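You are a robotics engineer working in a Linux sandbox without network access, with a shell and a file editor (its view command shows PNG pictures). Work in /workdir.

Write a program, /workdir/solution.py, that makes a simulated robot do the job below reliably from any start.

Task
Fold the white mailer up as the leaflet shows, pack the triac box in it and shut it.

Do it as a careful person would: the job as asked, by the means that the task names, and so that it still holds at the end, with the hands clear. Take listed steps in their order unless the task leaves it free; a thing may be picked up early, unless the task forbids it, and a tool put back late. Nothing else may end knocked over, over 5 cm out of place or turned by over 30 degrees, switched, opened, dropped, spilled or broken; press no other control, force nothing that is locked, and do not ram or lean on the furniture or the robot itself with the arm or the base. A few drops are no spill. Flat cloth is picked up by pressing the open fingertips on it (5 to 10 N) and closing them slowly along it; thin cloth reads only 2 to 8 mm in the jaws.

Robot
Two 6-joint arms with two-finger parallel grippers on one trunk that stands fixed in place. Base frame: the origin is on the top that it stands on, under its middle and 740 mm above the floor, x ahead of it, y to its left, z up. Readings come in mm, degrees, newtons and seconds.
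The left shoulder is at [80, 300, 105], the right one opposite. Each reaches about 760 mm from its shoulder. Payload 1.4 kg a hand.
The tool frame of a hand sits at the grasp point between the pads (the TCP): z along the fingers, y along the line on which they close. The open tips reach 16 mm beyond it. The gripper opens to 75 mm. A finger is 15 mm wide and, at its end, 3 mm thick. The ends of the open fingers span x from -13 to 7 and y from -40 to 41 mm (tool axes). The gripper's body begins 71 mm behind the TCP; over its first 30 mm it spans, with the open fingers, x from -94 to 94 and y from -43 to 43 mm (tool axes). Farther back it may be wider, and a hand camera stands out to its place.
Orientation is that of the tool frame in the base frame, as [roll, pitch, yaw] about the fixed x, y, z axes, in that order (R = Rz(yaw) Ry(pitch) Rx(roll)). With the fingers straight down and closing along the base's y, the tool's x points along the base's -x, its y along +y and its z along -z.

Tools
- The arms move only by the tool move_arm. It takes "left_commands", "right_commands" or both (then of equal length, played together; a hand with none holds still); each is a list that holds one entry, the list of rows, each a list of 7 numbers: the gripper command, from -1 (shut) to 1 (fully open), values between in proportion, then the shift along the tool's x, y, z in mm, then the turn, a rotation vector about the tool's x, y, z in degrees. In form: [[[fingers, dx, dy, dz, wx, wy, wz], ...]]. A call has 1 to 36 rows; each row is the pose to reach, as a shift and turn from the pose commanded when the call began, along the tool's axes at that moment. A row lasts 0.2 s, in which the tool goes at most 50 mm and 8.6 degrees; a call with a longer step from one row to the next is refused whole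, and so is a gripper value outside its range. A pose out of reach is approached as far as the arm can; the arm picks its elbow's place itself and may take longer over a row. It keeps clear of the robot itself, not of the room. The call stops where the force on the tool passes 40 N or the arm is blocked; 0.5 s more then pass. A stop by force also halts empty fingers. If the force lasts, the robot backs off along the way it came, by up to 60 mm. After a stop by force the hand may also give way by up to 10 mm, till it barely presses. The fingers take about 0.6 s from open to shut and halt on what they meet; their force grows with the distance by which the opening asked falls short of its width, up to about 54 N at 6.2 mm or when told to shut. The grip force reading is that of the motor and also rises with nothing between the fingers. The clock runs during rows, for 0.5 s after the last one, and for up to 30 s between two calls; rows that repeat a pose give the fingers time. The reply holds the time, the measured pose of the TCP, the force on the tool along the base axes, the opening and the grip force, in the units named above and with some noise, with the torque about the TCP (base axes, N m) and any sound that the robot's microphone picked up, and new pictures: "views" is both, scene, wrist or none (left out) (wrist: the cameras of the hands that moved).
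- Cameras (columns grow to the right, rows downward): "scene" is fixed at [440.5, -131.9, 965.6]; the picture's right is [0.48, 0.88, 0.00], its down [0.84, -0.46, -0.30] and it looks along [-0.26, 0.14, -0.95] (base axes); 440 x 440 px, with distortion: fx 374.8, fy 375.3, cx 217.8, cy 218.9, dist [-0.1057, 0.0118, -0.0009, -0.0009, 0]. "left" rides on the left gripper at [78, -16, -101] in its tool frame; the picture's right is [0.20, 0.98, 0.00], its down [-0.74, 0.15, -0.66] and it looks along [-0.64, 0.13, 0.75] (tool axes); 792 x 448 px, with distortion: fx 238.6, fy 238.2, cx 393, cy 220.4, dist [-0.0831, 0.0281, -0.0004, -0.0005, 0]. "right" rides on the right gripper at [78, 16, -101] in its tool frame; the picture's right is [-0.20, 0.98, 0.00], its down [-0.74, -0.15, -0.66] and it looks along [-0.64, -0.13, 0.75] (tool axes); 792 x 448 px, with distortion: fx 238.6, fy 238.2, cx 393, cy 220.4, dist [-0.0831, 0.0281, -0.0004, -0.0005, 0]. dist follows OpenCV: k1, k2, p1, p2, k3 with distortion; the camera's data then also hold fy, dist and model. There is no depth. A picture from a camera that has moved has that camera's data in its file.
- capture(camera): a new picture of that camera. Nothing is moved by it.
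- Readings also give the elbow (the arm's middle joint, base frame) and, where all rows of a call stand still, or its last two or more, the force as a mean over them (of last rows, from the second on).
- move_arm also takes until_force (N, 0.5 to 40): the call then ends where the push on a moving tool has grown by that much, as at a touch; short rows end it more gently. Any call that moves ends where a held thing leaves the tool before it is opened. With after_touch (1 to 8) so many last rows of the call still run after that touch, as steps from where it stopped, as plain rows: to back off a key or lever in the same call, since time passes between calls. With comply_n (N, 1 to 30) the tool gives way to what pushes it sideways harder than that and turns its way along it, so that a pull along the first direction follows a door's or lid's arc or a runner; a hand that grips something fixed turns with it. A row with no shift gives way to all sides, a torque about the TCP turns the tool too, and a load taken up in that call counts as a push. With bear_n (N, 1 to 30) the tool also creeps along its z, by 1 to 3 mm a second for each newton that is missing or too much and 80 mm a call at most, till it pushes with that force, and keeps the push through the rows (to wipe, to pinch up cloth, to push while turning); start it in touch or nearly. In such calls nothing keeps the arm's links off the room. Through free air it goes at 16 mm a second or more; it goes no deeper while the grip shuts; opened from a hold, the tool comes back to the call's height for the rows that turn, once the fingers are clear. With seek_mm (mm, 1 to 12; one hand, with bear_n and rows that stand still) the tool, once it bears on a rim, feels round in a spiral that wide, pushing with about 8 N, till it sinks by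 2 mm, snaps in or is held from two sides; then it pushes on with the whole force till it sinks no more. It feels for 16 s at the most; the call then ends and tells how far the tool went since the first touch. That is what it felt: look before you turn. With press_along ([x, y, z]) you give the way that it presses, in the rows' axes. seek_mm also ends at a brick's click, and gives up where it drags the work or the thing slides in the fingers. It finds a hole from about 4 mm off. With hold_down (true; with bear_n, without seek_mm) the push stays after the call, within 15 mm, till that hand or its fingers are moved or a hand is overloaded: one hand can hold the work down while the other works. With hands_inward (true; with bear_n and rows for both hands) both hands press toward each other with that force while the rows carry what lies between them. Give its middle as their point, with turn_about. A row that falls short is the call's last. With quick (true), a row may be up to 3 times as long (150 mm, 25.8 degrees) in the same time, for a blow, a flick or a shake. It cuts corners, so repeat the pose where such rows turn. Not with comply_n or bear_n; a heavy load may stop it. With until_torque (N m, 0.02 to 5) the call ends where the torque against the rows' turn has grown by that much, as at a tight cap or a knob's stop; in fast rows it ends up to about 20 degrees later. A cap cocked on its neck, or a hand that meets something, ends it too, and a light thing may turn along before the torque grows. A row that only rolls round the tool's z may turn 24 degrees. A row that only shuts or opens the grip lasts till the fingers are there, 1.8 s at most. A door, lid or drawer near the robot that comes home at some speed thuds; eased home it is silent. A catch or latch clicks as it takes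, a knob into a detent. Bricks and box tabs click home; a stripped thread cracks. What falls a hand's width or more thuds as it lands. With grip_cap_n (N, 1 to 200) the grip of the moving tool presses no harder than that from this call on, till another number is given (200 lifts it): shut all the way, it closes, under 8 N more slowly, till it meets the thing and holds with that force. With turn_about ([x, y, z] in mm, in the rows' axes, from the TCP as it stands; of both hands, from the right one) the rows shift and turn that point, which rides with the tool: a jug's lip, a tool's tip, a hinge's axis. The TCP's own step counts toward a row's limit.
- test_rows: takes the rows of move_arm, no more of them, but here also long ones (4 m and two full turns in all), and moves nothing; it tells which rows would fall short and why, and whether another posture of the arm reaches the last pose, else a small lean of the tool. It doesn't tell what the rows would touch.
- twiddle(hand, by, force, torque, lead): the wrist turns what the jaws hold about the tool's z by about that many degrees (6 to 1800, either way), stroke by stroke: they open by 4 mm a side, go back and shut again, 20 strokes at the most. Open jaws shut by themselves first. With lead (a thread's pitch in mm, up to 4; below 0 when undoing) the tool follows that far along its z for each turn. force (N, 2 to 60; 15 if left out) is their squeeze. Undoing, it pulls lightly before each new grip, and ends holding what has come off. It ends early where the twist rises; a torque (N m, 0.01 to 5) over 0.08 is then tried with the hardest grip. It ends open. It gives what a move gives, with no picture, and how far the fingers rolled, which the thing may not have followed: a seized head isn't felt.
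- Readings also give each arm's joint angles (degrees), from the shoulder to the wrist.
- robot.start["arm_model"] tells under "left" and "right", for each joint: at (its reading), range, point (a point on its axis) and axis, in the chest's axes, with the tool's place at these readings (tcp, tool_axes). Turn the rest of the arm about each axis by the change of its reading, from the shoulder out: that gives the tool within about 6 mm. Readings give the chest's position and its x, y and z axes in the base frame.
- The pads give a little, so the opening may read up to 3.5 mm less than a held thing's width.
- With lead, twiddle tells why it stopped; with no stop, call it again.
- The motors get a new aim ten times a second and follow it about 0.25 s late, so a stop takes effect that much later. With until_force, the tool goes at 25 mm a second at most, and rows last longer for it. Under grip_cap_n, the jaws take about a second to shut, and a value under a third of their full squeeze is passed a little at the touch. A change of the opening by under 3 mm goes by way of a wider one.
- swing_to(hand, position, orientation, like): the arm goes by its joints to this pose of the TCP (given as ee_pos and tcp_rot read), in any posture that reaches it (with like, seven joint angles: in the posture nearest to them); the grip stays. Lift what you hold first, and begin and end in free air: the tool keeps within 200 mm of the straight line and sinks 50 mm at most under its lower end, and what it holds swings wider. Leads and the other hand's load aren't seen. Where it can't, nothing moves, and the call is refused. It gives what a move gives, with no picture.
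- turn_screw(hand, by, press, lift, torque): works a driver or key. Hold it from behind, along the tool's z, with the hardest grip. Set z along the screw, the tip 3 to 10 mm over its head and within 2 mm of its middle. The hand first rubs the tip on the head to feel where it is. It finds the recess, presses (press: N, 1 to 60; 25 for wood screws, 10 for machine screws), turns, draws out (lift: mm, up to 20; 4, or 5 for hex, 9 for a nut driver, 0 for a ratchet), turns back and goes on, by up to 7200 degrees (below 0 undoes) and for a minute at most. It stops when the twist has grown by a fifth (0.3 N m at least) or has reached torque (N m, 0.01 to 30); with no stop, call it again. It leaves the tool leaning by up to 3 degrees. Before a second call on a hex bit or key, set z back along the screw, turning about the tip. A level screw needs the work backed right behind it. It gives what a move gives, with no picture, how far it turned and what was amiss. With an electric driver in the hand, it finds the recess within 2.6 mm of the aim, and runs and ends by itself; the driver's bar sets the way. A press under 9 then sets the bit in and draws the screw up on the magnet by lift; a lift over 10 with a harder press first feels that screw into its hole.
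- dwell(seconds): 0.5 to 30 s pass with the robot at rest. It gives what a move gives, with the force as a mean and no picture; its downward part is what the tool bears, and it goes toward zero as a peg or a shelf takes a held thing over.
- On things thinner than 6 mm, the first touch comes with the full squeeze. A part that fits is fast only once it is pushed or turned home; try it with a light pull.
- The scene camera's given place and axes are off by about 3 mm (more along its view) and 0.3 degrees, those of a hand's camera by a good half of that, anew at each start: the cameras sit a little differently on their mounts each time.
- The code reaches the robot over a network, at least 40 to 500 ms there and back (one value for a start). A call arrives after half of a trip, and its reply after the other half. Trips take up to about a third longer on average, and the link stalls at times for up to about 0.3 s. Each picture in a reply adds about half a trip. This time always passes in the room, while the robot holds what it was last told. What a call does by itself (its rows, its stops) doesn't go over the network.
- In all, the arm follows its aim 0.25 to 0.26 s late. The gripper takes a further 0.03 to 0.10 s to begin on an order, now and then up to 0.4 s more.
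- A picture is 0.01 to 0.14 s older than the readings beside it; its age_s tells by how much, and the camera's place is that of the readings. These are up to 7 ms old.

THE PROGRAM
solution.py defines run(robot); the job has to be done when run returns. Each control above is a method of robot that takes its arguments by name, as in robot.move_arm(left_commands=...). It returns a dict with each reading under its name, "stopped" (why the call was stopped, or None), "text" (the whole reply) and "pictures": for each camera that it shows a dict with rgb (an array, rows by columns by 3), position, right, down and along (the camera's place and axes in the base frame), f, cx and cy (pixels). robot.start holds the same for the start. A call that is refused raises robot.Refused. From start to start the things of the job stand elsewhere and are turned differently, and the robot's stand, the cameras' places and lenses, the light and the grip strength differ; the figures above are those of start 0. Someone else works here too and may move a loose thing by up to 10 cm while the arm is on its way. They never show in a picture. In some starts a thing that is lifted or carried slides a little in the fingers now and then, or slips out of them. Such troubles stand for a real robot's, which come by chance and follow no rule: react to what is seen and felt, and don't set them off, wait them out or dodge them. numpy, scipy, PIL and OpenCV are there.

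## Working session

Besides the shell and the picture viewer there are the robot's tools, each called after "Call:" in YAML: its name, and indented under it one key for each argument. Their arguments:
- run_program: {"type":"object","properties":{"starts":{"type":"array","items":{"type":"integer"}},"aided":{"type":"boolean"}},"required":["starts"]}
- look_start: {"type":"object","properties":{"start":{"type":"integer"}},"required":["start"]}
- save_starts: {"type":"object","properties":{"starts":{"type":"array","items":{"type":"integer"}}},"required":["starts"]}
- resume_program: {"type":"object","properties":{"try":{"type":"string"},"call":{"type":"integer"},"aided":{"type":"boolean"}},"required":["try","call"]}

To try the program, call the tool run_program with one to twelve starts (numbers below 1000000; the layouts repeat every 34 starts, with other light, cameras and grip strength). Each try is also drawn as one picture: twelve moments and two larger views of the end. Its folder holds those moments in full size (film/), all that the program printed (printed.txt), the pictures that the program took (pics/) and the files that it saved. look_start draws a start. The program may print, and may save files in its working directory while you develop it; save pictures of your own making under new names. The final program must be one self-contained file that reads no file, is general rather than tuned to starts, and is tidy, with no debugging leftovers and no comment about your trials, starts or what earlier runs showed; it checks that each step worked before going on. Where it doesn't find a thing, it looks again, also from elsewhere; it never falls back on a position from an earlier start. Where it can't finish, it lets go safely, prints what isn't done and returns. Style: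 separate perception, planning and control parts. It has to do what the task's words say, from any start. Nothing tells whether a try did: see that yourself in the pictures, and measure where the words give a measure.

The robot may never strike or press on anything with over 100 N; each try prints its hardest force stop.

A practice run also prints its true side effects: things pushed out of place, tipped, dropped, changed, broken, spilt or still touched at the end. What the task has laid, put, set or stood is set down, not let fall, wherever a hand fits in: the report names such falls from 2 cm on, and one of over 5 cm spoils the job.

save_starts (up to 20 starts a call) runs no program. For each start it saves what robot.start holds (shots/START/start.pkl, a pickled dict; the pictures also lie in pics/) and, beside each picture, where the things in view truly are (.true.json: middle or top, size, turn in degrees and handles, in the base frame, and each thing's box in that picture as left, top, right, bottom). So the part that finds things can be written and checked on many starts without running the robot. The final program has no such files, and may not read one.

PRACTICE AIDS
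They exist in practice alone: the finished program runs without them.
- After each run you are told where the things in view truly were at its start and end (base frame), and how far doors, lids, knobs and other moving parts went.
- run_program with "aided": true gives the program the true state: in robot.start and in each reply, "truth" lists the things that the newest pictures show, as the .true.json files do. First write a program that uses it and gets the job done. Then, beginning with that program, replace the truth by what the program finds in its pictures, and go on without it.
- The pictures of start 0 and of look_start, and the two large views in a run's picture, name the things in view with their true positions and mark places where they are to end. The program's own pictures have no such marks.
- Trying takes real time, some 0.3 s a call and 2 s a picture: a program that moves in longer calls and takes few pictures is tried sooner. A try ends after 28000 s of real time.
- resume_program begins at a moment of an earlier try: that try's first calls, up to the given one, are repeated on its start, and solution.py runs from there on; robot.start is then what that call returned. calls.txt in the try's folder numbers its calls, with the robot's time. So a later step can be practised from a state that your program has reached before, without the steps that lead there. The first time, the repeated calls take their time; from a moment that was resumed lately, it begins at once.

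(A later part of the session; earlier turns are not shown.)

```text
truly, parts that move: white mailer left front ear turns from 90 (shut) to 0 (open) degrees: -0 at the start, -0 to -0 on the way, -0 at the end; white mailer front wall turns from 90 (shut) to 0 (open) degrees: 0 at the start, 0 to 0 on the way, 0 at the end; white mailer left outer wall turns from 90 (shut) to 0 (open) degrees: -0 at the start, -0 to -0 on the way, -0 at the end; white mailer left wall top turns from 90 (shut) to 0 (open) degrees: -0 at the start, -0 to -0 on the way, -0 at the end; white mailer left inner wall turns from 90 (shut) to 0 (open) degrees: 0 at the start, 0 to 0 on the way, 0 at the end; white mailer right inner wall turns from 90 (shut) to 0 (open) degrees: 0 at the start, 0 to 0 on the way, 0 at the end; white mailer right front ear turns from 90 (shut) to 0 (open) degrees: -0 at the start, -0 to -0 on the way, -0 at the end; white mailer right wall top turns from 90 (shut) to 0 (open) degrees: 0 at the start, 0 to 0 on the way, 0 at the end
Traceback (most recent call last):
  File "solution.py", line 2205, in run
    Job(robot).run()
    ~~~~~~~~~~~~~~^^
  File "solution.py", line 1443, in run
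    if not self.attempt(name, step):
           ~~~~~~~~~~~~^^^^^^^^^^^^
  File "solution.py", line 1454, in attempt
    step()
    ~~~~^^
  File "solution.py", line 1676, in park_triac
    self.find_triac()
    ~~~~~~~~~~~~~~~^^
  File "solution.py", line 1614, in find_triac
    self.rest(-side)
    ~~~~~~~~~^^^^^^^
  File "solution.py", line 1518, in rest
    self.travel(side, rest_target(side))
    ~~~~~~~~~~~^^^^^^^^^^^^^^^^^^^^^^^^^
  File "solution.py", line 1508, in travel
    for stop in detour(side, self.arms.joints(side), joints_for(side, target.tool), self.obstacles(side)) + [target]:
                                                                                    ~~~~~~~~~~~~~~^^^^^^
  File "solution.py", line 1504, in obstacles
    return self.tracker.obstacles() + other_arm + [KEEP_OUT] * (self.edge == np.inf)
                                                  ~~~~~~~~~~~^~~~~~~~~~~~~~~~~~~~~~~
TypeError: can't multiply sequence by non-int of type 'numpy.bool'

start 137: the program crashed; ended at 68 s after 24 calls; force stops 0; side effects: none; picture: runs/066_start137/film.png
truly, at the start (base frame, mm): white mailer middle [215.0, 161.0, 2.0], turned 55.0 degrees; triac box middle [156.0, 513.0, 14.0], turned -122.0 degrees; white mailer inside top [212.0, 164.0, 3.0], turned 55.0 degrees; white mailer right inner wall middle [311.0, 298.0, 2.0], turned to 0.0 degrees (shut 90.0, open 0.0); white mailer right wall top middle [296.0, 276.0, 2.0], turned to 0.0 degrees (shut 90.0, open 0.0); white mailer right front ear middle [337.0, 206.0, 2.0], turned to -0.0 degrees (shut 90.0, open 0.0); white mailer right outer wall middle [280.0, 253.0, 2.0], turned to -0.0 degrees (shut 90.0, open 0.0); white mailer right back ear middle [216.0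, 292.0, 2.0], turned to 0.0 degrees (shut 90.0, open 0.0); white mailer front wall middle [277.0, 118.0, 2.0], turned to 0.0 degrees (shut 90.0, open 0.0); white mailer right lid wing middle [146.0, 325.0, 2.0], turned to 0.0 degrees (shut 90.0, open 0.0); white mailer back wall middle [153.0, 205.0, 2.0], turned to -0.0 degrees (shut 90.0, open 0.0); white mailer lid middle [93.0, 247.0, 2.0], turned to -0.0 degrees (shut 90.0, open 0.0); white mailer left front ear middle [215.0, 31.0, 2.0], turned to -0.0 degrees (shut 90.0, open 0.0); white mailer left outer wall middle [151.0, 69.0, 2.0], turned to -0.0 degrees (shut 90.0, open 0.0); white mailer left back ear middle [93.0, 116.0, 2.0], turned to 0.0 degrees (shut 90.0, open 0.0); white mailer left wall top middle [135.0, 47.0, 2.0], turned to -0.0 degrees (shut 90.0, open 0.0)
truly, at the end (base frame, mm): white mailer middle [215.0, 161.0, 2.0], turned 55.0 degrees; triac box middle [156.0, 513.0, 14.0], turned -122.0 degrees; white mailer inside top [212.0, 164.0, 3.0], turned 55.0 degrees; white mailer right inner wall middle [311.0, 298.0, 2.0], turned to 0.0 degrees (shut 90.0, open 0.0); white mailer right wall top middle [296.0, 276.0, 2.0], turned to 0.0 degrees (shut 90.0, open 0.0); white mailer right outer wall middle [280.0, 253.0, 2.0], turned to -0.0 degrees (shut 90.0, open 0.0); white mailer right front ear middle [337.0, 206.0, 2.0], turned to -0.0 degrees (shut 90.0, open 0.0); white mailer right back ear middle [216.0, 292.0, 2.0], turned to 0.0 degrees (shut 90.0, open 0.0); white mailer front wall middle [277.0, 118.0, 2.0], turned to 0.0 degrees (shut 90.0, open 0.0); white mailer right lid wing middle [146.0, 325.0, 2.0], turned to 0.0 degrees (shut 90.0, open 0.0); white mailer back wall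 middle [153.0, 205.0, 2.0], turned to -0.0 degrees (shut 90.0, open 0.0); white mailer lid middle [93.0, 247.0, 2.0], turned to -0.0 degrees (shut 90.0, open 0.0); white mailer left front ear middle [215.0, 31.0, 2.0], turned to -0.0 degrees (shut 90.0, open 0.0); white mailer left outer wall middle [151.0, 69.0, 2.0], turned to -0.0 degrees (shut 90.0, open 0.0); white mailer left back ear middle [93.0, 116.0, 2.0], turned to 0.0 degrees (shut 90.0, open 0.0); white mailer tuck flap middle [36.0, 288.0, 2.0], turned to 0.0 degrees (shut 90.0, open 0.0)
truly, parts that move: white mailer right inner wall turns from 90 (shut) to 0 (open) degrees: 0 at the start, 0 to 0 on the way, 0 at the end; white mailer right wall top turns from 90 (shut) to 0 (open) degrees: 0 at the start, 0 to 0 on the way, 0 at the end; white mailer right front ear turns from 90 (shut) to 0 (open) degrees: -0 at the start, -0 to -0 on the way, -0 at the end; white mailer right outer wall turns from 90 (shut) to 0 (open) degrees: -0 at the start, -0 to -0 on the way, -0 at the end; white mailer right back ear turns from 90 (shut) to 0 (open) degrees: 0 at the start, 0 to 0 on the way, 0 at the end; white mailer front wall turns from 90 (shut) to 0 (open) degrees: 0 at the start, 0 to 0 on the way, 0 at the end; white mailer right lid wing turns from 90 (shut) to 0 (open) degrees: 0 at the start, 0 to 0 on the way, 0 at the end; white mailer back wall turns from 90 (shut) to 0 (open) degrees: -0 at the start, -0 to -0 on the way, -0 at the end
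Traceback (most recent call last):
  File "solution.py", line 2205, in run
    Job(robot).run()
    ~~~~~~~~~~~~~~^^
  File "solution.py", line 1443, in run
    if not self.attempt(name, step):
           ~~~~~~~~~~~~^^^^^^^^^^^^
  File "solution.py", line 1454, in attempt
    step()
    ~~~~^^
  File "solution.py", line 1676, in park_triac
    self.find_triac()
    ~~~~~~~~~~~~~~~^^
  File "solution.py", line 1614, in find_triac
    self.rest(-side)
    ~~~~~~~~~^^^^^^^
  File "solution.py", line 1518, in rest
    self.travel(side, rest_target(side))
    ~~~~~~~~~~~^^^^^^^^^^^^^^^^^^^^^^^^^
  File "solution.py", line 1508, in travel
    for stop in detour(side, self.arms.joints(side), joints_for(side, target.tool), self.obstacles(side)) + [target]:
                                                                                    ~~~~~~~~~~~~~~^^^^^^
  File "solution.py", line 1504, in obstacles
    return self.tracker.obstacles() + other_arm + [KEEP_OUT] * (self.edge == np.inf)
                                                  ~~~~~~~~~~~^~~~~~~~~~~~~~~~~~~~~~~
TypeError: can't multiply sequence by non-int of type 'numpy.bool'

start 138: the program crashed; ended at 64 s after 24 calls; force stops 0; side effects: none; picture: runs/066_start138/film.png
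truly, at the start (base frame, mm): white mailer middle [152.0, 56.0, 2.0], turned 67.0 degrees; triac box middle [199.0, 411.0, 14.0], turned 50.0 degrees; white mailer inside top [148.0, 58.0, 3.0], turned 67.0 degrees; white mailer left front ear middle [179.0, -71.0, 2.0], turned to -0.0 degrees (shut 90.0, open 0.0); white mailer right inner wall middle [217.0, 209.0, 2.0], turned to 0.0 degrees (shut 90.0, open 0.0); white mailer right lid wing middle [50.0, 202.0, 2.0], turned to 0.0 degrees (shut 90.0, open 0.0); white mailer right back ear middle [126.0, 184.0, 2.0], turned to 0.0 degrees (shut 90.0, open 0.0); white mailer right wall top middle [207.0, 185.0, 2.0], turned to 0.0 degrees (shut 90.0, open 0.0); white mailer front wall middle [221.0, 27.0, 2.0], turned to 0.0 degrees (shut 90.0, open 0.0); white mailer left inner wall middle [87.0, -97.0, 2.0], turned to 0.0 degrees (shut 90.0, open 0.0); white mailer left wall top middle [98.0, -73.0, 2.0], turned to -0.0 degrees (shut 90.0, open 0.0); white mailer right outer wall middle [196.0, 160.0, 2.0], turned to -0.0 degrees (shut 90.0, open 0.0); white mailer left outer wall middle [108.0, -47.0, 2.0], turned to -0.0 degrees (shut 90.0, open 0.0); white mailer right front ear middle [262.0, 126.0, 2.0], turned to -0.0 degrees (shut 90.0, open 0.0)
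truly, at the end (base frame, mm): white mailer middle [152.0, 56.0, 2.0], turned 67.0 degrees; triac box middle [199.0, 411.0, 14.0], turned 50.0 degrees; white mailer inside top [148.0, 58.0, 3.0], turned 67.0 degrees; white mailer right inner wall middle [217.0, 209.0, 2.0], turned to 0.0 degrees (shut 90.0, open 0.0); white mailer right wall top middle [207.0, 185.0, 2.0], turned to 0.0 degrees (shut 90.0, open 0.0); white mailer right front ear middle [262.0, 126.0, 2.0], turned to -0.0 degrees (shut 90.0, open 0.0); white mailer right outer wall middle [196.0, 160.0, 2.0], turned to -0.0 degrees (shut 90.0, open 0.0); white mailer right back ear middle [126.0, 184.0, 2.0], turned to 0.0 degrees (shut 90.0, open 0.0); white mailer left front ear middle [179.0, -71.0, 2.0], turned to -0.0 degrees (shut 90.0, open 0.0); white mailer front wall middle [221.0, 27.0, 2.0], turned to 0.0 degrees (shut 90.0, open 0.0); white mailer right lid wing middle [50.0, 202.0, 2.0], turned to 0.0 degrees (shut 90.0, open 0.0); white mailer left inner wall middle [87.0, -97.0, 2.0], turned to 0.0 degrees (shut 90.0, open 0.0); white mailer back wall middle [82.0, 86.0, 2.0], turned to -0.0 degrees (shut 90.0, open 0.0); white mailer left wall top middle [98.0, -73.0, 2.0], turned to -0.0 degrees (shut 90.0, open 0.0); white mailer left outer wall middle [108.0, -47.0, 2.0], turned to -0.0 degrees (shut 90.0, open 0.0); white mailer lid middle [15.0, 114.0, 2.0], turned to -0.0 degrees (shut 90.0, open 0.0)
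truly, parts that move: white mailer left front ear turns from 90 (shut) to 0 (open) degrees: -0 at the start, -0 to -0 on the way, -0 at the end; white mailer right inner wall turns from 90 (shut) to 0 (open) degrees: 0 at the start, 0 to 0 on the way, 0 at the end; white mailer right lid wing turns from 90 (shut) to 0 (open) degrees: 0 at the start, 0 to 0 on the way, 0 at the end; white mailer right back ear turns from 90 (shut) to 0 (open) degrees: 0 at the start, 0 to 0 on the way, 0 at the end; white mailer right wall top turns from 90 (shut) to 0 (open) degrees: 0 at the start, 0 to 0 on the way, 0 at the end; white mailer front wall turns from 90 (shut) to 0 (open) degrees: 0 at the start, 0 to 0 on the way, 0 at the end; white mailer left inner wall turns from 90 (shut) to 0 (open) degrees: 0 at the start, 0 to 0 on the way, 0 at the end; white mailer left wall top turns from 90 (shut) to 0 (open) degrees: -0 at the start, -0 to -0 on the way, -0 at the end
Traceback (most recent call last):
  File "solution.py", line 2205, in run
    Job(robot).run()
    ~~~~~~~~~~~~~~^^
  File "solution.py", line 1443, in run
    if not self.attempt(name, step):
           ~~~~~~~~~~~~^^^^^^^^^^^^
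  File "solution.py", line 1454, in attempt
    step()
    ~~~~^^
  File "solution.py", line 1676, in park_triac
    self.find_triac()
    ~~~~~~~~~~~~~~~^^
  File "solution.py", line 1611, in find_triac
    if self.see_triac(SCENE, (170, 0), 620, 0.35) and self.confirm_triac():
                                                      ~~~~~~~~~~~~~~~~~~^^
  File "solution.py", line 1607, in confirm_triac
    return any(self.see_triac(side, (x, y), 40, 0.38) for _ in self.tour(side, spots, 2))
  File "solution.py", line 1607, in <genexpr>
    return any(self.see_triac(side, (x, y), 40, 0.38) for _ in self.tour(side, spots, 2))
                                                               ~~~~~~~~~^^^^^^^^^^^^^^^^
  File "solution.py", line 1513, in tour
    for target in view_targets(side, spots, count, self.obstacles(side)):
                                                   ~~~~~~~~~~~~~~^^^^^^
  File "solution.py", line 1504, in obstacles
    return self.tracker.obstacles() + other_arm + [KEEP_OUT] * (self.edge == np.inf)
                                                  ~~~~~~~~~~~^~~~~~~~~~~~~~~~~~~~~~~
TypeError: can't multiply sequence by non-int of type 'numpy.bool'

start 139: the program crashed; ended at 66 s after 25 calls; force stops 0; side effects: none; picture: runs/066_start139/film.png
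truly, at the start (base frame, mm): white mailer middle [229.0, -225.0, 2.0], turned 88.0 degrees; triac box middle [169.0, 102.0, 14.0], turned -85.0 degrees; white mailer inside top [225.0, -225.0, 3.0], turned 88.0 degrees; white mailer left front ear middle [299.0, -335.0, 2.0], turned to -0.0 degrees (shut 90.0, open 0.0); white mailer front wall middle [305.0, -228.0, 2.0], turned to 0.0 degrees (shut 90.0, open 0.0); white mailer left outer wall middle [225.0, -337.0, 2.0], turned to -0.0 degrees (shut 90.0, open 0.0); white mailer left wall top middle [223.0, -365.0, 2.0], turned to -0.0 degrees (shut 90.0, open 0.0); white mailer right front ear middle [308.0, -121.0, 2.0], turned to -0.0 degrees (shut 90.0, open 0.0); white mailer left inner wall middle [222.0, -391.0, 2.0], turned to 0.0 degrees (shut 90.0, open 0.0); white mailer right outer wall middle [234.0, -113.0, 2.0], turned to -0.0 degrees (shut 90.0, open 0.0); white mailer left back ear middle [151.0, -329.0, 2.0], turned to 0.0 degrees (shut 90.0, open 0.0); white mailer back wall middle [154.0, -222.0, 2.0], turned to -0.0 degrees (shut 90.0, open 0.0); white mailer right wall top middle [235.0, -85.0, 2.0], turned to 0.0 degrees (shut 90.0, open 0.0); white mailer right inner wall middle [237.0, -59.0, 2.0], turned to 0.0 degrees (shut 90.0, open 0.0); white mailer right back ear middle [160.0, -115.0, 2.0], turned to 0.0 degrees (shut 90.0, open 0.0); white mailer left lid wing middle [75.0, -313.0, 2.0], turned to 0.0 degrees (shut 90.0, open 0.0)
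truly, at the end (base frame, mm): white mailer middle [229.0, -225.0, 2.0], turned 88.0 degrees; triac box middle [169.0, 102.0, 14.0], turned -85.0 degrees; white mailer inside top [225.0, -225.0, 3.0], turned 88.0 degrees; white mailer left front ear middle [299.0, -335.0, 2.0], turned to -0.0 degrees (shut 90.0, open 0.0); white mailer front wall middle [305.0, -228.0, 2.0], turned to 0.0 degrees (shut 90.0, open 0.0); white mailer left outer wall middle [225.0, -337.0, 2.0], turned to -0.0 degrees (shut 90.0, open 0.0); white mailer left wall top middle [223.0, -365.0, 2.0], turned to -0.0 degrees (shut 90.0, open 0.0); white mailer left inner wall middle [222.0, -391.0, 2.0], turned to 0.0 degrees (shut 90.0, open 0.0); white mailer right front ear middle [308.0, -121.0, 2.0], turned to -0.0 degrees (shut 90.0, open 0.0); white mailer left back ear middle [151.0, -329.0, 2.0], turned to 0.0 degrees (shut 90.0, open 0.0); white mailer back wall middle [154.0, -222.0, 2.0], turned to -0.0 degrees (shut 90.0, open 0.0); white mailer right outer wall middle [234.0, -113.0, 2.0], turned to -0.0 degrees (shut 90.0, open 0.0); white mailer right wall top middle [235.0, -85.0, 2.0], turned to 0.0 degrees (shut 90.0, open 0.0); white mailer right back ear middle [160.0, -115.0, 2.0], turned to 0.0 degrees (shut 90.0, open 0.0); white mailer right inner wall middle [237.0, -59.0, 2.0], turned to 0.0 degrees (shut 90.0, open 0.0); white mailer left lid wing middle [75.0, -313.0, 2.0], turned to 0.0 degrees (shut 90.0, open 0.0)
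truly, parts that move: white mailer left front ear turns from 90 (shut) to 0 (open) degrees: -0 at the start, -0 to -0 on the way, -0 at the end; white mailer front wall turns from 90 (shut) to 0 (open) degrees: 0 at the start, 0 to 0 on the way, 0 at the end; white mailer left outer wall turns from 90 (shut) to 0 (open) degrees: -0 at the start, -0 to -0 on the way, -0 at the end; white mailer left wall top turns from 90 (shut) to 0 (open) degrees: -0 at the start, -0 to -0 on the way, -0 at the end; white mailer right front ear turns from 90 (shut) to 0 (open) degrees: -0 at the start, -0 to -0 on the way, -0 at the end; white mailer left inner wall turns from 90 (shut) to 0 (open) degrees: 0 at the start, 0 to 0 on the way, 0 at the end; white mailer right outer wall turns from 90 (shut) to 0 (open) degrees: -0 at the start, -0 to -0 on the way, -0 at the end; white mailer left back ear turns from 90 (shut) to 0 (open) degrees: 0 at the start, 0 to 0 on the way, 0 at the end
Traceback (most recent call last):
  File "solution.py", line 2205, in run
    Job(robot).run()
    ~~~~~~~~~~~~~~^^
  File "solution.py", line 1443, in run
    if not self.attempt(name, step):
           ~~~~~~~~~~~~^^^^^^^^^^^^
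  File "solution.py", line 1454, in attempt
    step()
    ~~~~^^
  File "solution.py", line 1676, in park_triac
    self.find_triac()
    ~~~~~~~~~~~~~~~^^
  File "solution.py", line 1611, in find_triac
    if self.see_triac(SCENE, (170, 0), 620, 0.35) and self.confirm_triac():
                                                      ~~~~~~~~~~~~~~~~~~^^
  File "solution.py", line 1607, in confirm_triac
    return any(self.see_triac(side, (x, y), 40, 0.38) for _ in self.tour(side, spots, 2))
  File "solution.py", line 1607, in <genexpr>
    return any(self.see_triac(side, (x, y), 40, 0.38) for _ in self.tour(side, spots, 2))
                                                               ~~~~~~~~~^^^^^^^^^^^^^^^^
  File "solution.py", line 1513, in tour
    for target in view_targets(side, spots, count, self.obstacles(side)):
                                                   ~~~~~~~~~~~~~~^^^^^^
  File "solution.py", line 1504, in obstacles
    return self.tracker.obstacles() + other_arm + [KEEP_OUT] * (self.edge == np.inf)
                                                  ~~~~~~~~~~~^~~~~~~~~~~~~~~~~~~~~~~
TypeError: can't multiply sequence by non-int of type 'numpy.bool'

start 140: the program crashed; ended at 70 s after 24 calls; force stops 0; side effects: none; picture: runs/066_start140/film.png
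truly, at the start (base frame, mm): white mailer middle [194.0, -152.0, 2.0], turned 98.0 degrees; triac box middle [185.0, 144.0, 14.0], turned 69.0 degrees; white mailer inside top [190.0, -153.0, 3.0], turned 98.0 degrees; white mailer left front ear middle [283.0, -247.0, 2.0], turned to -0.0 degrees (shut 90.0, open 0.0); white mailer left inner wall middle [218.0, -317.0, 2.0], turned to 0.0 degrees (shut 90.0, open 0.0); white mailer left wall top middle [214.0, -290.0, 2.0], turned to -0.0 degrees (shut 90.0, open 0.0); white mailer left outer wall middle [210.0, -263.0, 2.0], turned to -0.0 degrees (shut 90.0, open 0.0); white mailer front wall middle [268.0, -141.0, 2.0], turned to 0.0 degrees (shut 90.0, open 0.0); white mailer left back ear middle [136.0, -269.0, 2.0], turned to 0.0 degrees (shut 90.0, open 0.0); white mailer right front ear middle [251.0, -35.0, 2.0], turned to -0.0 degrees (shut 90.0, open 0.0); white mailer back wall middle [119.0, -163.0, 2.0], turned to -0.0 degrees (shut 90.0, open 0.0); white mailer right outer wall middle [177.0, -41.0, 2.0], turned to -0.0 degrees (shut 90.0, open 0.0); white mailer left lid wing middle [59.0, -267.0, 2.0], turned to 0.0 degrees (shut 90.0, open 0.0); white mailer right inner wall middle [169.0, 12.0, 2.0], turned to 0.0 degrees (shut 90.0, open 0.0); white mailer right wall top middle [173.0, -14.0, 2.0], turned to 0.0 degrees (shut 90.0, open 0.0); white mailer lid middle [46.0, -174.0, 2.0], turned to -0.0 degrees (shut 90.0, open 0.0)
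truly, at the end (base frame, mm): white mailer middle [194.0, -152.0, 2.0], turned 98.0 degrees; triac box middle [185.0, 144.0, 14.0], turned 69.0 degrees; white mailer inside top [190.0, -153.0, 3.0], turned 98.0 degrees; white mailer left front ear middle [283.0, -247.0, 2.0], turned to -0.0 degrees (shut 90.0, open 0.0); white mailer left inner wall middle [218.0, -317.0, 2.0], turned to 0.0 degrees (shut 90.0, open 0.0); white mailer left wall top middle [214.0, -290.0, 2.0], turned to -0.0 degrees (shut 90.0, open 0.0); white mailer left outer wall middle [210.0, -263.0, 2.0], turned to -0.0 degrees (shut 90.0, open 0.0); white mailer front wall middle [268.0, -141.0, 2.0], turned to 0.0 degrees (shut 90.0, open 0.0); white mailer left back ear middle [136.0, -269.0, 2.0], turned to 0.0 degrees (shut 90.0, open 0.0); white mailer back wall middle [119.0, -163.0, 2.0], turned to -0.0 degrees (shut 90.0, open 0.0); white mailer right front ear middle [251.0, -35.0, 2.0], turned to -0.0 degrees (shut 90.0, open 0.0); white mailer left lid wing middle [59.0, -267.0, 2.0], turned to 0.0 degrees (shut 90.0, open 0.0); white mailer right outer wall middle [177.0, -41.0, 2.0], turned to -0.0 degrees (shut 90.0, open 0.0); white mailer lid middle [46.0, -174.0, 2.0], turned to -0.0 degrees (shut 90.0, open 0.0); white mailer right inner wall middle [169.0, 12.0, 2.0], turned to 0.0 degrees (shut 90.0, open 0.0); white mailer right wall top middle [173.0, -14.0, 2.0], turned to 0.0 degrees (shut 90.0, open 0.0)
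truly, parts that move: white mailer left front ear turns from 90 (shut) to 0 (open) degrees: -0 at the start, -0 to -0 on the way, -0 at the end; white mailer left inner wall turns from 90 (shut) to 0 (open) degrees: 0 at the start, 0 to 0 on the way, 0 at the end; white mailer left wall top turns from 90 (shut) to 0 (open) degrees: -0 at the start, -0 to -0 on the way, -0 at the end; white mailer left outer wall turns from 90 (shut) to 0 (open) degrees: -0 at the start, -0 to -0 on the way, -0 at the end; white mailer front wall turns from 90 (shut) to 0 (open) degrees: 0 at the start, 0 to 0 on the way, 0 at the end; white mailer left back ear turns from 90 (shut) to 0 (open) degrees: 0 at the start, 0 to 0 on the way, 0 at the end; white mailer right front ear turns from 90 (shut) to 0 (open) degrees: -0 at the start, -0 to -0 on the way, -0 at the end; white mailer back wall turns from 90 (shut) to 0 (open) degrees: -0 at the start, -0 to -0 on the way, -0 at the end
Traceback (most recent call last):
  File "solution.py", line 2205, in run
    Job(robot).run()
    ~~~~~~~~~~~~~~^^
  File "solution.py", line 1443, in run
    if not self.attempt(name, step):
           ~~~~~~~~~~~~^^^^^^^^^^^^
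  File "solution.py", line 1454, in attempt
    step()
    ~~~~^^
  File "solution.py", line 1676, in park_triac
    self.find_triac()
    ~~~~~~~~~~~~~~~^^
  File "solution.py", line 1614, in find_triac
    self.rest(-side)
    ~~~~~~~~~^^^^^^^
  File "solution.py", line 1518, in rest
    self.travel(side, rest_target(side))
    ~~~~~~~~~~~^^^^^^^^^^^^^^^^^^^^^^^^^
  File "solution.py", line 1508, in travel
    for stop in detour(side, self.arms.joints(side), joints_for(side, target.tool), self.obstacles(side)) + [target]:
                                                                                    ~~~~~~~~~~~~~~^^^^^^
  File "solution.py", line 1504, in obstacles
    return self.tracker.obstacles() + other_arm + [KEEP_OUT] * (self.edge == np.inf)
                                                  ~~~~~~~~~~~^~~~~~~~~~~~~~~~~~~~~~~
TypeError: can't multiply sequence by non-int of type 'numpy.bool'

start 141: the program crashed; ended at 62 s after 24 calls; force stops 0; side effects: none; picture: runs/066_start141/film.png
truly, at the start (base frame, mm): white mailer middle [218.0, -74.0, 2.0], turned 109.0 degrees; triac box middle [217.0, 225.0, 14.0], turned 59.0 degrees; white mailer inside top [215.0, -75.0, 3.0], turned 109.0 degrees; white mailer left inner wall middle [273.0, -231.0, 2.0], turned to 0.0 degrees (shut 90.0, open 0.0); white mailer left wall top middle [265.0, -206.0, 2.0], turned to -0.0 degrees (shut 90.0, open 0.0); white mailer left front ear middle [324.0, -150.0, 2.0], turned to -0.0 degrees (shut 90.0, open 0.0); white mailer left outer wall middle [255.0, -180.0, 2.0], turned to -0.0 degrees (shut 90.0, open 0.0); white mailer left back ear middle [184.0, -199.0, 2.0], turned to 0.0 degrees (shut 90.0, open 0.0); white mailer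 front wall middle [289.0, -49.0, 2.0], turned to 0.0 degrees (shut 90.0, open 0.0); white mailer right front ear middle [253.0, 52.0, 2.0], turned to -0.0 degrees (shut 90.0, open 0.0); white mailer left lid wing middle [107.0, -212.0, 2.0], turned to 0.0 degrees (shut 90.0, open 0.0); white mailer right inner wall middle [164.0, 83.0, 2.0], turned to 0.0 degrees (shut 90.0, open 0.0); white mailer back wall middle [147.0, -99.0, 2.0], turned to -0.0 degrees (shut 90.0, open 0.0); white mailer right wall top middle [172.0, 58.0, 2.0], turned to 0.0 degrees (shut 90.0, open 0.0); white mailer right outer wall middle [181.0, 32.0, 2.0], turned to -0.0 degrees (shut 90.0, open 0.0); white mailer lid middle [77.0, -123.0, 2.0], turned to -0.0 degrees (shut 90.0, open 0.0)
truly, at the end (base frame, mm): white mailer middle [218.0, -74.0, 2.0], turned 109.0 degrees; triac box middle [217.0, 225.0, 14.0], turned 59.0 degrees; white mailer inside top [215.0, -75.0, 3.0], turned 109.0 degrees; white mailer left inner wall middle [273.0, -231.0, 2.0], turned to 0.0 degrees (shut 90.0, open 0.0); white mailer left wall top middle [265.0, -206.0, 2.0], turned to -0.0 degrees (shut 90.0, open 0.0); white mailer left outer wall middle [255.0, -180.0, 2.0], turned to -0.0 degrees (shut 90.0, open 0.0); white mailer left front ear middle [324.0, -150.0, 2.0], turned to -0.0 degrees (shut 90.0, open 0.0); white mailer left back ear middle [184.0, -199.0, 2.0], turned to 0.0 degrees (shut 90.0, open 0.0); white mailer left lid wing middle [107.0, -212.0, 2.0], turned to 0.0 degrees (shut 90.0, open 0.0); white mailer front wall middle [289.0, -49.0, 2.0], turned to 0.0 degrees (shut 90.0, open 0.0); white mailer right front ear middle [253.0, 52.0, 2.0], turned to -0.0 degrees (shut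 90.0, open 0.0); white mailer back wall middle [147.0, -99.0, 2.0], turned to -0.0 degrees (shut 90.0, open 0.0); white mailer right inner wall middle [164.0, 83.0, 2.0], turned to 0.0 degrees (shut 90.0, open 0.0); white mailer right wall top middle [172.0, 58.0, 2.0], turned to 0.0 degrees (shut 90.0, open 0.0); white mailer right outer wall middle [181.0, 32.0, 2.0], turned to -0.0 degrees (shut 90.0, open 0.0); white mailer lid middle [77.0, -123.0, 2.0], turned to -0.0 degrees (shut 90.0, open 0.0)
truly, parts that move: white mailer left inner wall turns from 90 (shut) to 0 (open) degrees: 0 at the start, 0 to 0 on the way, 0 at the end; white mailer left wall top turns from 90 (shut) to 0 (open) degrees: -0 at the start, -0 to -0 on the way, -0 at the end; white mailer left front ear turns from 90 (shut) to 0 (open) degrees: -0 at the start, -0 to -0 on the way, -0 at the end; white mailer left outer wall turns from 90 (shut) to 0 (open) degrees: -0 at the start, -0 to -0 on the way, -0 at the end; white mailer left back ear turns from 90 (shut) to 0 (open) degrees: 0 at the start, 0 to 0 on the way, 0 at the end; white mailer front wall turns from 90 (shut) to 0 (open) degrees: 0 at the start, 0 to 0 on the way, 0 at the end; white mailer right front ear turns from 90 (shut) to 0 (open) degrees: -0 at the start, -0 to -0 on the way, -0 at the end; white mailer left lid wing turns from 90 (shut) to 0 (open) degrees: 0 at the start, 0 to 0 on the way, 0 at the end
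Traceback (most recent call last):
  File "solution.py", line 2205, in run
    Job(robot).run()
    ~~~~~~~~~~~~~~^^
  File "solution.py", line 1443, in run
    if not self.attempt(name, step):
           ~~~~~~~~~~~~^^^^^^^^^^^^
  File "solution.py", line 1454, in attempt
    step()
    ~~~~^^
  File "solution.py", line 1676, in park_triac
    self.find_triac()
    ~~~~~~~~~~~~~~~^^
  File "solution.py", line 1614, in find_triac
    self.rest(-side)
    ~~~~~~~~~^^^^^^^
  File "solution.py", line 1518, in rest
    self.travel(side, rest_target(side))
    ~~~~~~~~~~~^^^^^^^^^^^^^^^^^^^^^^^^^
  File "solution.py", line 1508, in travel
    for stop in detour(side, self.arms.joints(side), joints_for(side, target.tool), self.obstacles(side)) + [target]:
                                                                                    ~~~~~~~~~~~~~~^^^^^^
  File "solution.py", line 1504, in obstacles
    return self.tracker.obstacles() + other_arm + [KEEP_OUT] * (self.edge == np.inf)
                                                  ~~~~~~~~~~~^~~~~~~~~~~~~~~~~~~~~~~
TypeError: can't multiply sequence by non-int of type 'numpy.bool'

start 142: the program crashed; ended at 64 s after 24 calls; force stops 0; side effects: none; picture: runs/066_start142/film.png
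truly, at the start (base frame, mm): white mailer middle [160.0, 140.0, 2.0], turned 98.0 degrees; triac box middle [127.0, 575.0, 14.0], turned -125.0 degrees; white mailer inside top [156.0, 140.0, 3.0], turned 98.0 degrees; white mailer right front ear middle [218.0, 257.0, 2.0], turned to -0.0 degrees (shut 90.0, open 0.0); white mailer front wall middle [235.0, 151.0, 2.0], turned to 0.0 degrees (shut 90.0, open 0.0); white mailer right outer wall middle [144.0, 251.0, 2.0], turned to -0.0 degrees (shut 90.0, open 0.0); white mailer right wall top middle [140.0, 278.0, 2.0], turned to 0.0 degrees (shut 90.0, open 0.0); white mailer right inner wall middle [136.0, 305.0, 2.0], turned to 0.0 degrees (shut 90.0, open 0.0); white mailer left front ear middle [249.0, 45.0, 2.0], turned to -0.0 degrees (shut 90.0, open 0.0); white mailer right back ear middle [71.0, 235.0, 2.0], turned to 0.0 degrees (shut 90.0, open 0.0); white mailer left inner wall middle [185.0, -24.0, 2.0], turned to 0.0 degrees (shut 90.0, open 0.0); white mailer left outer wall middle [177.0, 29.0, 2.0], turned to -0.0 degrees (shut 90.0, open 0.0); white mailer back wall middle [85.0, 129.0, 2.0], turned to -0.0 degrees (shut 90.0, open 0.0); white mailer left wall top middle [181.0, 2.0, 2.0], turned to -0.0 degrees (shut 90.0, open 0.0); white mailer left back ear middle [103.0, 23.0, 2.0], turned to 0.0 degrees (shut 90.0, open 0.0); white mailer right lid wing middle [-3.0, 211.0, 2.0], turned to 0.0 degrees (shut 90.0, open 0.0)
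truly, at the end (base frame, mm): white mailer middle [160.0, 140.0, 2.0], turned 98.0 degrees; triac box middle [127.0, 575.0, 14.0], turned -125.0 degrees; white mailer inside top [156.0, 140.0, 3.0], turned 98.0 degrees; white mailer right front ear middle [218.0, 257.0, 2.0], turned to -0.0 degrees (shut 90.0, open 0.0); white mailer front wall middle [235.0, 151.0, 2.0], turned to 0.0 degrees (shut 90.0, open 0.0); white mailer right outer wall middle [144.0, 251.0, 2.0], turned to -0.0 degrees (shut 90.0, open 0.0); white mailer right wall top middle [140.0, 278.0, 2.0], turned to 0.0 degrees (shut 90.0, open 0.0); white mailer right inner wall middle [136.0, 305.0, 2.0], turned to 0.0 degrees (shut 90.0, open 0.0); white mailer left front ear middle [249.0, 45.0, 2.0], turned to -0.0 degrees (shut 90.0, open 0.0); white mailer right back ear middle [71.0, 235.0, 2.0], turned to 0.0 degrees (shut 90.0, open 0.0); white mailer back wall middle [85.0, 129.0, 2.0], turned to -0.0 degrees (shut 90.0, open 0.0); white mailer left outer wall middle [177.0, 29.0, 2.0], turned to -0.0 degrees (shut 90.0, open 0.0); white mailer left inner wall middle [185.0, -24.0, 2.0], turned to 0.0 degrees (shut 90.0, open 0.0); white mailer left wall top middle [181.0, 2.0, 2.0], turned to -0.0 degrees (shut 90.0, open 0.0); white mailer right lid wing middle [-3.0, 211.0, 2.0], turned to 0.0 degrees (shut 90.0, open 0.0); white mailer left back ear middle [103.0, 23.0, 2.0], turned to 0.0 degrees (shut 90.0, open 0.0)
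truly, parts that move: white mailer right front ear turns from 90 (shut) to 0 (open) degrees: -0 at the start, -0 to -0 on the way, -0 at the end; white mailer front wall turns from 90 (shut) to 0 (open) degrees: 0 at the start, 0 to 0 on the way, 0 at the end; white mailer right outer wall turns from 90 (shut) to 0 (open) degrees: -0 at the start, -0 to -0 on the way, -0 at the end; white mailer right wall top turns from 90 (shut) to 0 (open) degrees: 0 at the start, 0 to 0 on the way, 0 at the end; white mailer right inner wall turns from 90 (shut) to 0 (open) degrees: 0 at the start, 0 to 0 on the way, 0 at the end; white mailer left front ear turns from 90 (shut) to 0 (open) degrees: -0 at the start, -0 to -0 on the way, -0 at the end; white mailer right back ear turns from 90 (shut) to 0 (open) degrees: 0 at the start, 0 to 0 on the way, 0 at the end; white mailer left inner wall turns from 90 (shut) to 0 (open) degrees: 0 at the start, 0 to 0 on the way, 0 at the end
Traceback (most recent call last):
  File "solution.py", line 2205, in run
    Job(robot).run()
    ~~~~~~~~~~~~~~^^
  File "solution.py", line 1443, in run
    if not self.attempt(name, step):
           ~~~~~~~~~~~~^^^^^^^^^^^^
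  File "solution.py", line 1454, in attempt
    step()
    ~~~~^^
  File "solution.py", line 1676, in park_triac
    self.find_triac()
    ~~~~~~~~~~~~~~~^^
  File "solution.py", line 1614, in find_triac
    self.rest(-side)
    ~~~~~~~~~^^^^^^^
  File "solution.py", line 1518, in rest
    self.travel(side, rest_target(side))
    ~~~~~~~~~~~^^^^^^^^^^^^^^^^^^^^^^^^^
  File "solution.py", line 1508, in travel
    for stop in detour(side, self.arms.joints(side), joints_for(side, target.tool), self.obstacles(side)) + [target]:
                                                                                    ~~~~~~~~~~~~~~^^^^^^
  File "solution.py", line 1504, in obstacles
    return self.tracker.obstacles() + other_arm + [KEEP_OUT] * (self.edge == np.inf)
                                                  ~~~~~~~~~~~^~~~~~~~~~~~~~~~~~~~~~~
TypeError: can't multiply sequence by non-int of type 'numpy.bool'

start 143: the program crashed; ended at 64 s after 24 calls; force stops 0; side effects: none; picture: runs/066_start143/film.png
truly, at the start (base frame, mm): white mailer middle [177.0, -171.0, 2.0], turned 86.0 degrees; triac box middle [195.0, 229.0, 14.0], turned 8.0 degrees; white mailer inside top [173.0, -171.0, 3.0], turned 86.0 degrees; white mailer left front ear middle [244.0, -283.0, 2.0], turned to -0.0 degrees (shut 90.0, open 0.0); white mailer front wall middle [252.0, -176.0, 2.0], turned to 0.0 degrees (shut 90.0, open 0.0); white mailer left outer wall middle [169.0, -283.0, 2.0], turned to -0.0 degrees (shut 90.0, open 0.0); white mailer left wall top middle [167.0, -310.0, 2.0], turned to -0.0 degrees (shut 90.0, open 0.0); white mailer left inner wall middle [166.0, -337.0, 2.0], turned to 0.0 degrees (shut 90.0, open 0.0); white mailer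 right front ear middle [259.0, -69.0, 2.0], turned to -0.0 degrees (shut 90.0, open 0.0); white mailer left back ear middle [96.0, -272.0, 2.0], turned to 0.0 degrees (shut 90.0, open 0.0); white mailer right outer wall middle [185.0, -59.0, 2.0], turned to -0.0 degrees (shut 90.0, open 0.0); white mailer back wall middle [102.0, -166.0, 2.0], turned to -0.0 degrees (shut 90.0, open 0.0); white mailer right back ear middle [111.0, -59.0, 2.0], turned to 0.0 degrees (shut 90.0, open 0.0); white mailer left lid wing middle [20.0, -254.0, 2.0], turned to 0.0 degrees (shut 90.0, open 0.0); white mailer lid middle [28.0, -160.0, 2.0], turned to -0.0 degrees (shut 90.0, open 0.0)
truly, at the end (base frame, mm): white mailer middle [177.0, -171.0, 2.0], turned 86.0 degrees; triac box middle [195.0, 229.0, 14.0], turned 8.0 degrees; white mailer inside top [173.0, -171.0, 3.0], turned 86.0 degrees; white mailer left front ear middle [244.0, -283.0, 2.0], turned to -0.0 degrees (shut 90.0, open 0.0); white mailer front wall middle [252.0, -176.0, 2.0], turned to 0.0 degrees (shut 90.0, open 0.0); white mailer left outer wall middle [169.0, -283.0, 2.0], turned to -0.0 degrees (shut 90.0, open 0.0); white mailer left wall top middle [167.0, -310.0, 2.0], turned to -0.0 degrees (shut 90.0, open 0.0); white mailer left inner wall middle [166.0, -337.0, 2.0], turned to 0.0 degrees (shut 90.0, open 0.0); white mailer left back ear middle [96.0, -272.0, 2.0], turned to 0.0 degrees (shut 90.0, open 0.0); white mailer right front ear middle [259.0, -69.0, 2.0], turned to -0.0 degrees (shut 90.0, open 0.0); white mailer back wall middle [102.0, -166.0, 2.0], turned to -0.0 degrees (shut 90.0, open 0.0); white mailer right outer wall middle [185.0, -59.0, 2.0], turned to -0.0 degrees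 (shut 90.0, open 0.0); white mailer right wall top middle [187.0, -31.0, 2.0], turned to 0.0 degrees (shut 90.0, open 0.0); white mailer left lid wing middle [20.0, -254.0, 2.0], turned to 0.0 degrees (shut 90.0, open 0.0); white mailer right back ear middle [111.0, -59.0, 2.0], turned to 0.0 degrees (shut 90.0, open 0.0); white mailer right inner wall middle [189.0, -5.0, 2.0], turned to 0.0 degrees (shut 90.0, open 0.0)
truly, parts that move: white mailer left front ear turns from 90 (shut) to 0 (open) degrees: -0 at the start, -0 to -0 on the way, -0 at the end; white mailer front wall turns from 90 (shut) to 0 (open) degrees: 0 at the start, 0 to 0 on the way, 0 at the end; white mailer left outer wall turns from 90 (shut) to 0 (open) degrees: -0 at the start, -0 to -0 on the way, -0 at the end; white mailer left wall top turns from 90 (shut) to 0 (open) degrees: -0 at the start, -0 to -0 on the way, -0 at the end; white mailer left inner wall turns from 90 (shut) to 0 (open) degrees: 0 at the start, 0 to 0 on the way, 0 at the end; white mailer right front ear turns from 90 (shut) to 0 (open) degrees: -0 at the start, -0 to -0 on the way, -0 at the end; white mailer left back ear turns from 90 (shut) to 0 (open) degrees: 0 at the start, 0 to 0 on the way, 0 at the end; white mailer right outer wall turns from 90 (shut) to 0 (open) degrees: -0 at the start, -0 to -0 on the way, -0 at the end
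Traceback (most recent call last):
  File "solution.py", line 2205, in run
    Job(robot).run()
    ~~~~~~~~~~~~~~^^
  File "solution.py", line 1443, in run
    if not self.attempt(name, step):
           ~~~~~~~~~~~~^^^^^^^^^^^^
  File "solution.py", line 1454, in attempt
    step()
    ~~~~^^
  File "solution.py", line 1676, in park_triac
    self.find_triac()
    ~~~~~~~~~~~~~~~^^
  File "solution.py", line 1611, in find_triac
    if self.see_triac(SCENE, (170, 0), 620, 0.35) and self.confirm_triac():
                                                      ~~~~~~~~~~~~~~~~~~^^
  File "solution.py", line 1607, in confirm_triac
    return any(self.see_triac(side, (x, y), 40, 0.38) for _ in self.tour(side, spots, 2))
  File "solution.py", line 1607, in <genexpr>
    return any(self.see_triac(side, (x, y), 40, 0.38) for _ in self.tour(side, spots, 2))
                                                               ~~~~~~~~~^^^^^^^^^^^^^^^^
  File "solution.py", line 1513, in tour
    for target in view_targets(side, spots, count, self.obstacles(side)):
                                                   ~~~~~~~~~~~~~~^^^^^^
  File "solution.py", line 1504, in obstacles
    return self.tracker.obstacles() + other_arm + [KEEP_OUT] * (self.edge == np.inf)
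                                                  ~~~~~~~~~~~^~~~~~~~~~~~~~~~~~~~~~~
TypeError: can't multiply sequence by non-int of type 'numpy.bool'

start 144: the program crashed; ended at 78 s after 26 calls; force stops 0; side effects: none; picture: runs/066_start144/film.png
truly, at the start (base frame, mm): white mailer middle [178.0, 26.0, 2.0], turned 120.0 degrees; triac box middle [205.0, 367.0, 14.0], turned -175.0 degrees; white mailer inside top [174.0, 24.0, 3.0], turned 120.0 degrees; white mailer left inner wall middle [260.0, -118.0, 2.0], turned to 0.0 degrees (shut 90.0, open 0.0); white mailer left wall top middle [247.0, -95.0, 2.0], turned to -0.0 degrees (shut 90.0, open 0.0); white mailer left outer wall middle [233.0, -71.0, 2.0], turned to -0.0 degrees (shut 90.0, open 0.0); white mailer left front ear middle [295.0, -30.0, 2.0], turned to -0.0 degrees (shut 90.0, open 0.0); white mailer left back ear middle [166.0, -103.0, 2.0], turned to 0.0 degrees (shut 90.0, open 0.0); white mailer left lid wing middle [93.0, -130.0, 2.0], turned to 0.0 degrees (shut 90.0, open 0.0); white mailer right inner wall middle [95.0, 171.0, 2.0], turned to 0.0 degrees (shut 90.0, open 0.0); white mailer right front ear middle [189.0, 156.0, 2.0], turned to -0.0 degrees (shut 90.0, open 0.0); white mailer front wall middle [243.0, 64.0, 2.0], turned to 0.0 degrees (shut 90.0, open 0.0); white mailer right wall top middle [108.0, 148.0, 2.0], turned to 0.0 degrees (shut 90.0, open 0.0); white mailer back wall middle [112.0, -11.0, 2.0], turned to -0.0 degrees (shut 90.0, open 0.0); white mailer right outer wall middle [122.0, 124.0, 2.0], turned to -0.0 degrees (shut 90.0, open 0.0); white mailer lid middle [48.0, -48.0, 2.0], turned to -0.0 degrees (shut 90.0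, open 0.0)
truly, at the end (base frame, mm): white mailer middle [178.0, 26.0, 2.0], turned 120.0 degrees; triac box middle [205.0, 367.0, 14.0], turned -175.0 degrees; white mailer inside top [174.0, 24.0, 3.0], turned 120.0 degrees; white mailer left inner wall middle [260.0, -118.0, 2.0], turned to 0.0 degrees (shut 90.0, open 0.0); white mailer right front ear middle [189.0, 156.0, 2.0], turned to -0.0 degrees (shut 90.0, open 0.0); white mailer left wall top middle [247.0, -95.0, 2.0], turned to -0.0 degrees (shut 90.0, open 0.0); white mailer left outer wall middle [233.0, -71.0, 2.0], turned to -0.0 degrees (shut 90.0, open 0.0); white mailer front wall middle [243.0, 64.0, 2.0], turned to 0.0 degrees (shut 90.0, open 0.0); white mailer left back ear middle [166.0, -103.0, 2.0], turned to 0.0 degrees (shut 90.0, open 0.0); white mailer right inner wall middle [95.0, 171.0, 2.0], turned to 0.0 degrees (shut 90.0, open 0.0); white mailer right wall top middle [108.0, 148.0, 2.0], turned to 0.0 degrees (shut 90.0, open 0.0); white mailer left front ear middle [295.0, -30.0, 2.0], turned to -0.0 degrees (shut 90.0, open 0.0); white mailer right outer wall middle [122.0, 124.0, 2.0], turned to -0.0 degrees (shut 90.0, open 0.0); white mailer left lid wing middle [93.0, -130.0, 2.0], turned to 0.0 degrees (shut 90.0, open 0.0); white mailer right back ear middle [60.0, 82.0, 2.0], turned to 0.0 degrees (shut 90.0, open 0.0); white mailer back wall middle [112.0, -11.0, 2.0], turned to -0.0 degrees (shut 90.0, open 0.0)
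truly, parts that move: white mailer left inner wall turns from 90 (shut) to 0 (open) degrees: 0 at the start, 0 to 0 on the way, 0 at the end; white mailer left wall top turns from 90 (shut) to 0 (open) degrees: -0 at the start, -0 to -0 on the way, -0 at the end; white mailer left outer wall turns from 90 (shut) to 0 (open) degrees: -0 at the start, -0 to -0 on the way, -0 at the end; white mailer left front ear turns from 90 (shut) to 0 (open) degrees: -0 at the start, -0 to -0 on the way, -0 at the end; white mailer left back ear turns from 90 (shut) to 0 (open) degrees: 0 at the start, 0 to 0 on the way, 0 at the end; white mailer left lid wing turns from 90 (shut) to 0 (open) degrees: 0 at the start, 0 to 0 on the way, 0 at the end; white mailer right inner wall turns from 90 (shut) to 0 (open) degrees: 0 at the start, 0 to 0 on the way, 0 at the end; white mailer right front ear turns from 90 (shut) to 0 (open) degrees: -0 at the start, -0 to -0 on the way, -0 at the end
Traceback (most recent call last):
  File "solution.py", line 2205, in run
    Job(robot).run()
    ~~~~~~~~~~~~~~^^
  File "solution.py", line 1443, in run
    if not self.attempt(name, step):
           ~~~~~~~~~~~~^^^^^^^^^^^^
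  File "solution.py", line 1454, in attempt
    step()
    ~~~~^^
  File "solution.py", line 1676, in park_triac
    self.find_triac()
    ~~~~~~~~~~~~~~~^^
  File "solution.py", line 1611, in find_triac
    if self.see_triac(SCENE, (170, 0), 620, 0.35) and self.confirm_triac():
                                                      ~~~~~~~~~~~~~~~~~~^^
  File "solution.py", line 1607, in confirm_triac
    return any(self.see_triac(side, (x, y), 40, 0.38) for _ in self.tour(side, spots, 2))
  File "solution.py", line 1607, in <genexpr>
    return any(self.see_triac(side, (x, y), 40, 0.38) for _ in self.tour(side, spots, 2))
                                                               ~~~~~~~~~^^^^^^^^^^^^^^^^
  File "solution.py", line 1513, in tour
    for target in view_targets(side, spots, count, self.obstacles(side)):
                                                   ~~~~~~~~~~~~~~^^^^^^
  File "solution.py", line 1504, in obstacles
    return self.tracker.obstacles() + other_arm + [KEEP_OUT] * (self.edge == np.inf)
                                                  ~~~~~~~~~~~^~~~~~~~~~~~~~~~~~~~~~~
TypeError: can't multiply sequence by non-int of type 'numpy.bool'

start 145: the program crashed; ended at 67 s after 25 calls; force stops 0; side effects: none; picture: runs/066_start145/film.png
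truly, at the start (base frame, mm): white mailer middle [154.0, 21.0, 2.0], turned 85.0 degrees; triac box middle [44.0, 480.0, 14.0], turned -67.0 degrees; white mailer inside top [150.0, 21.0, 3.0], turned 85.0 degrees; white mailer right front ear middle [237.0, 121.0, 2.0], turned to -0.0 degrees (shut 90.0, open 0.0); white mailer right inner wall middle [168.0, 186.0, 2.0], turned to 0.0 degrees (shut 90.0, open 0.0); white mailer right wall top middle [166.0, 160.0, 2.0], turned to 0.0 degrees (shut 90.0, open 0.0); white mailer left front ear middle [219.0, -92.0, 2.0], turned to -0.0 degrees (shut 90.0, open 0.0); white mailer right outer wall middle [164.0, 133.0, 2.0], turned to -0.0 degrees (shut 90.0, open 0.0); white mailer left inner wall middle [140.0, -145.0, 2.0], turned to 0.0 degrees (shut 90.0, open 0.0); white mailer left wall top middle [142.0, -119.0, 2.0], turned to -0.0 degrees (shut 90.0, open 0.0); white mailer front wall middle [229.0, 14.0, 2.0], turned to 0.0 degrees (shut 90.0, open 0.0); white mailer left outer wall middle [145.0, -92.0, 2.0], turned to -0.0 degrees (shut 90.0, open 0.0); white mailer right back ear middle [89.0, 133.0, 2.0], turned to 0.0 degrees (shut 90.0, open 0.0); white mailer left back ear middle [71.0, -80.0, 2.0], turned to 0.0 degrees (shut 90.0, open 0.0); white mailer back wall middle [79.0, 27.0, 2.0], turned to -0.0 degrees (shut 90.0, open 0.0); white mailer right lid wing middle [12.0, 127.0, 2.0], turned to 0.0 degrees (shut 90.0, open 0.0)
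truly, at the end (base frame, mm): white mailer middle [154.0, 21.0, 2.0], turned 85.0 degrees; triac box middle [44.0, 480.0, 14.0], turned -67.0 degrees; white mailer inside top [150.0, 21.0, 3.0], turned 85.0 degrees; white mailer right front ear middle [237.0, 121.0, 2.0], turned to -0.0 degrees (shut 90.0, open 0.0); white mailer right inner wall middle [168.0, 186.0, 2.0], turned to 0.0 degrees (shut 90.0, open 0.0); white mailer right wall top middle [166.0, 160.0, 2.0], turned to 0.0 degrees (shut 90.0, open 0.0); white mailer left front ear middle [219.0, -92.0, 2.0], turned to -0.0 degrees (shut 90.0, open 0.0); white mailer right outer wall middle [164.0, 133.0, 2.0], turned to -0.0 degrees (shut 90.0, open 0.0); white mailer left inner wall middle [140.0, -145.0, 2.0], turned to 0.0 degrees (shut 90.0, open 0.0); white mailer left wall top middle [142.0, -119.0, 2.0], turned to -0.0 degrees (shut 90.0, open 0.0); white mailer left outer wall middle [145.0, -92.0, 2.0], turned to -0.0 degrees (shut 90.0, open 0.0); white mailer right back ear middle [89.0, 133.0, 2.0], turned to 0.0 degrees (shut 90.0, open 0.0); white mailer front wall middle [229.0, 14.0, 2.0], turned to 0.0 degrees (shut 90.0, open 0.0); white mailer left back ear middle [71.0, -80.0, 2.0], turned to 0.0 degrees (shut 90.0, open 0.0); white mailer right lid wing middle [12.0, 127.0, 2.0], turned to 0.0 degrees (shut 90.0, open 0.0); white mailer back wall middle [79.0, 27.0, 2.0], turned to -0.0 degrees (shut 90.0, open 0.0)
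truly, parts that move: white mailer right front ear turns from 90 (shut) to 0 (open) degrees: -0 at the start, -0 to -0 on the way, -0 at the end; white mailer right inner wall turns from 90 (shut) to 0 (open) degrees: 0 at the start, 0 to 0 on the way, 0 at the end; white mailer right wall top turns from 90 (shut) to 0 (open) degrees: 0 at the start, 0 to 0 on the way, 0 at the end; white mailer left front ear turns from 90 (shut) to 0 (open) degrees: -0 at the start, -0 to -0 on the way, -0 at the end; white mailer right outer wall turns from 90 (shut) to 0 (open) degrees: -0 at the start, -0 to -0 on the way, -0 at the end; white mailer left inner wall turns from 90 (shut) to 0 (open) degrees: 0 at the start, 0 to 0 on the way, 0 at the end; white mailer left wall top turns from 90 (shut) to 0 (open) degrees: -0 at the start, -0 to -0 on the way, -0 at the end; white mailer front wall turns from 90 (shut) to 0 (open) degrees: 0 at the start, 0 to 0 on the way, 0 at the end
Traceback (most recent call last):
  File "solution.py", line 2205, in run
    Job(robot).run()
    ~~~~~~~~~~~~~~^^
  File "solution.py", line 1443, in run
    if not self.attempt(name, step):
           ~~~~~~~~~~~~^^^^^^^^^^^^
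  File "solution.py", line 1454, in attempt
    step()
    ~~~~^^
  File "solution.py", line 1676, in park_triac
    self.find_triac()
    ~~~~~~~~~~~~~~~^^
  File "solution.py", line 1611, in find_triac
    if self.see_triac(SCENE, (170, 0), 620, 0.35) and self.confirm_triac():
                                                      ~~~~~~~~~~~~~~~~~~^^
  File "solution.py", line 1607, in confirm_triac
    return any(self.see_triac(side, (x, y), 40, 0.38) for _ in self.tour(side, spots, 2))
  File "solution.py", line 1607, in <genexpr>
    return any(self.see_triac(side, (x, y), 40, 0.38) for _ in self.tour(side, spots, 2))
                                                               ~~~~~~~~~^^^^^^^^^^^^^^^^
  File "solution.py", line 1513, in tour
    for target in view_targets(side, spots, count, self.obstacles(side)):
                                                   ~~~~~~~~~~~~~~^^^^^^
  File "solution.py", line 1504, in obstacles
    return self.tracker.obstacles() + other_arm + [KEEP_OUT] * (self.edge == np.inf)
                                                  ~~~~~~~~~~~^~~~~~~~~~~~~~~~~~~~~~~
TypeError: can't multiply sequence by non-int of type 'numpy.bool'
```

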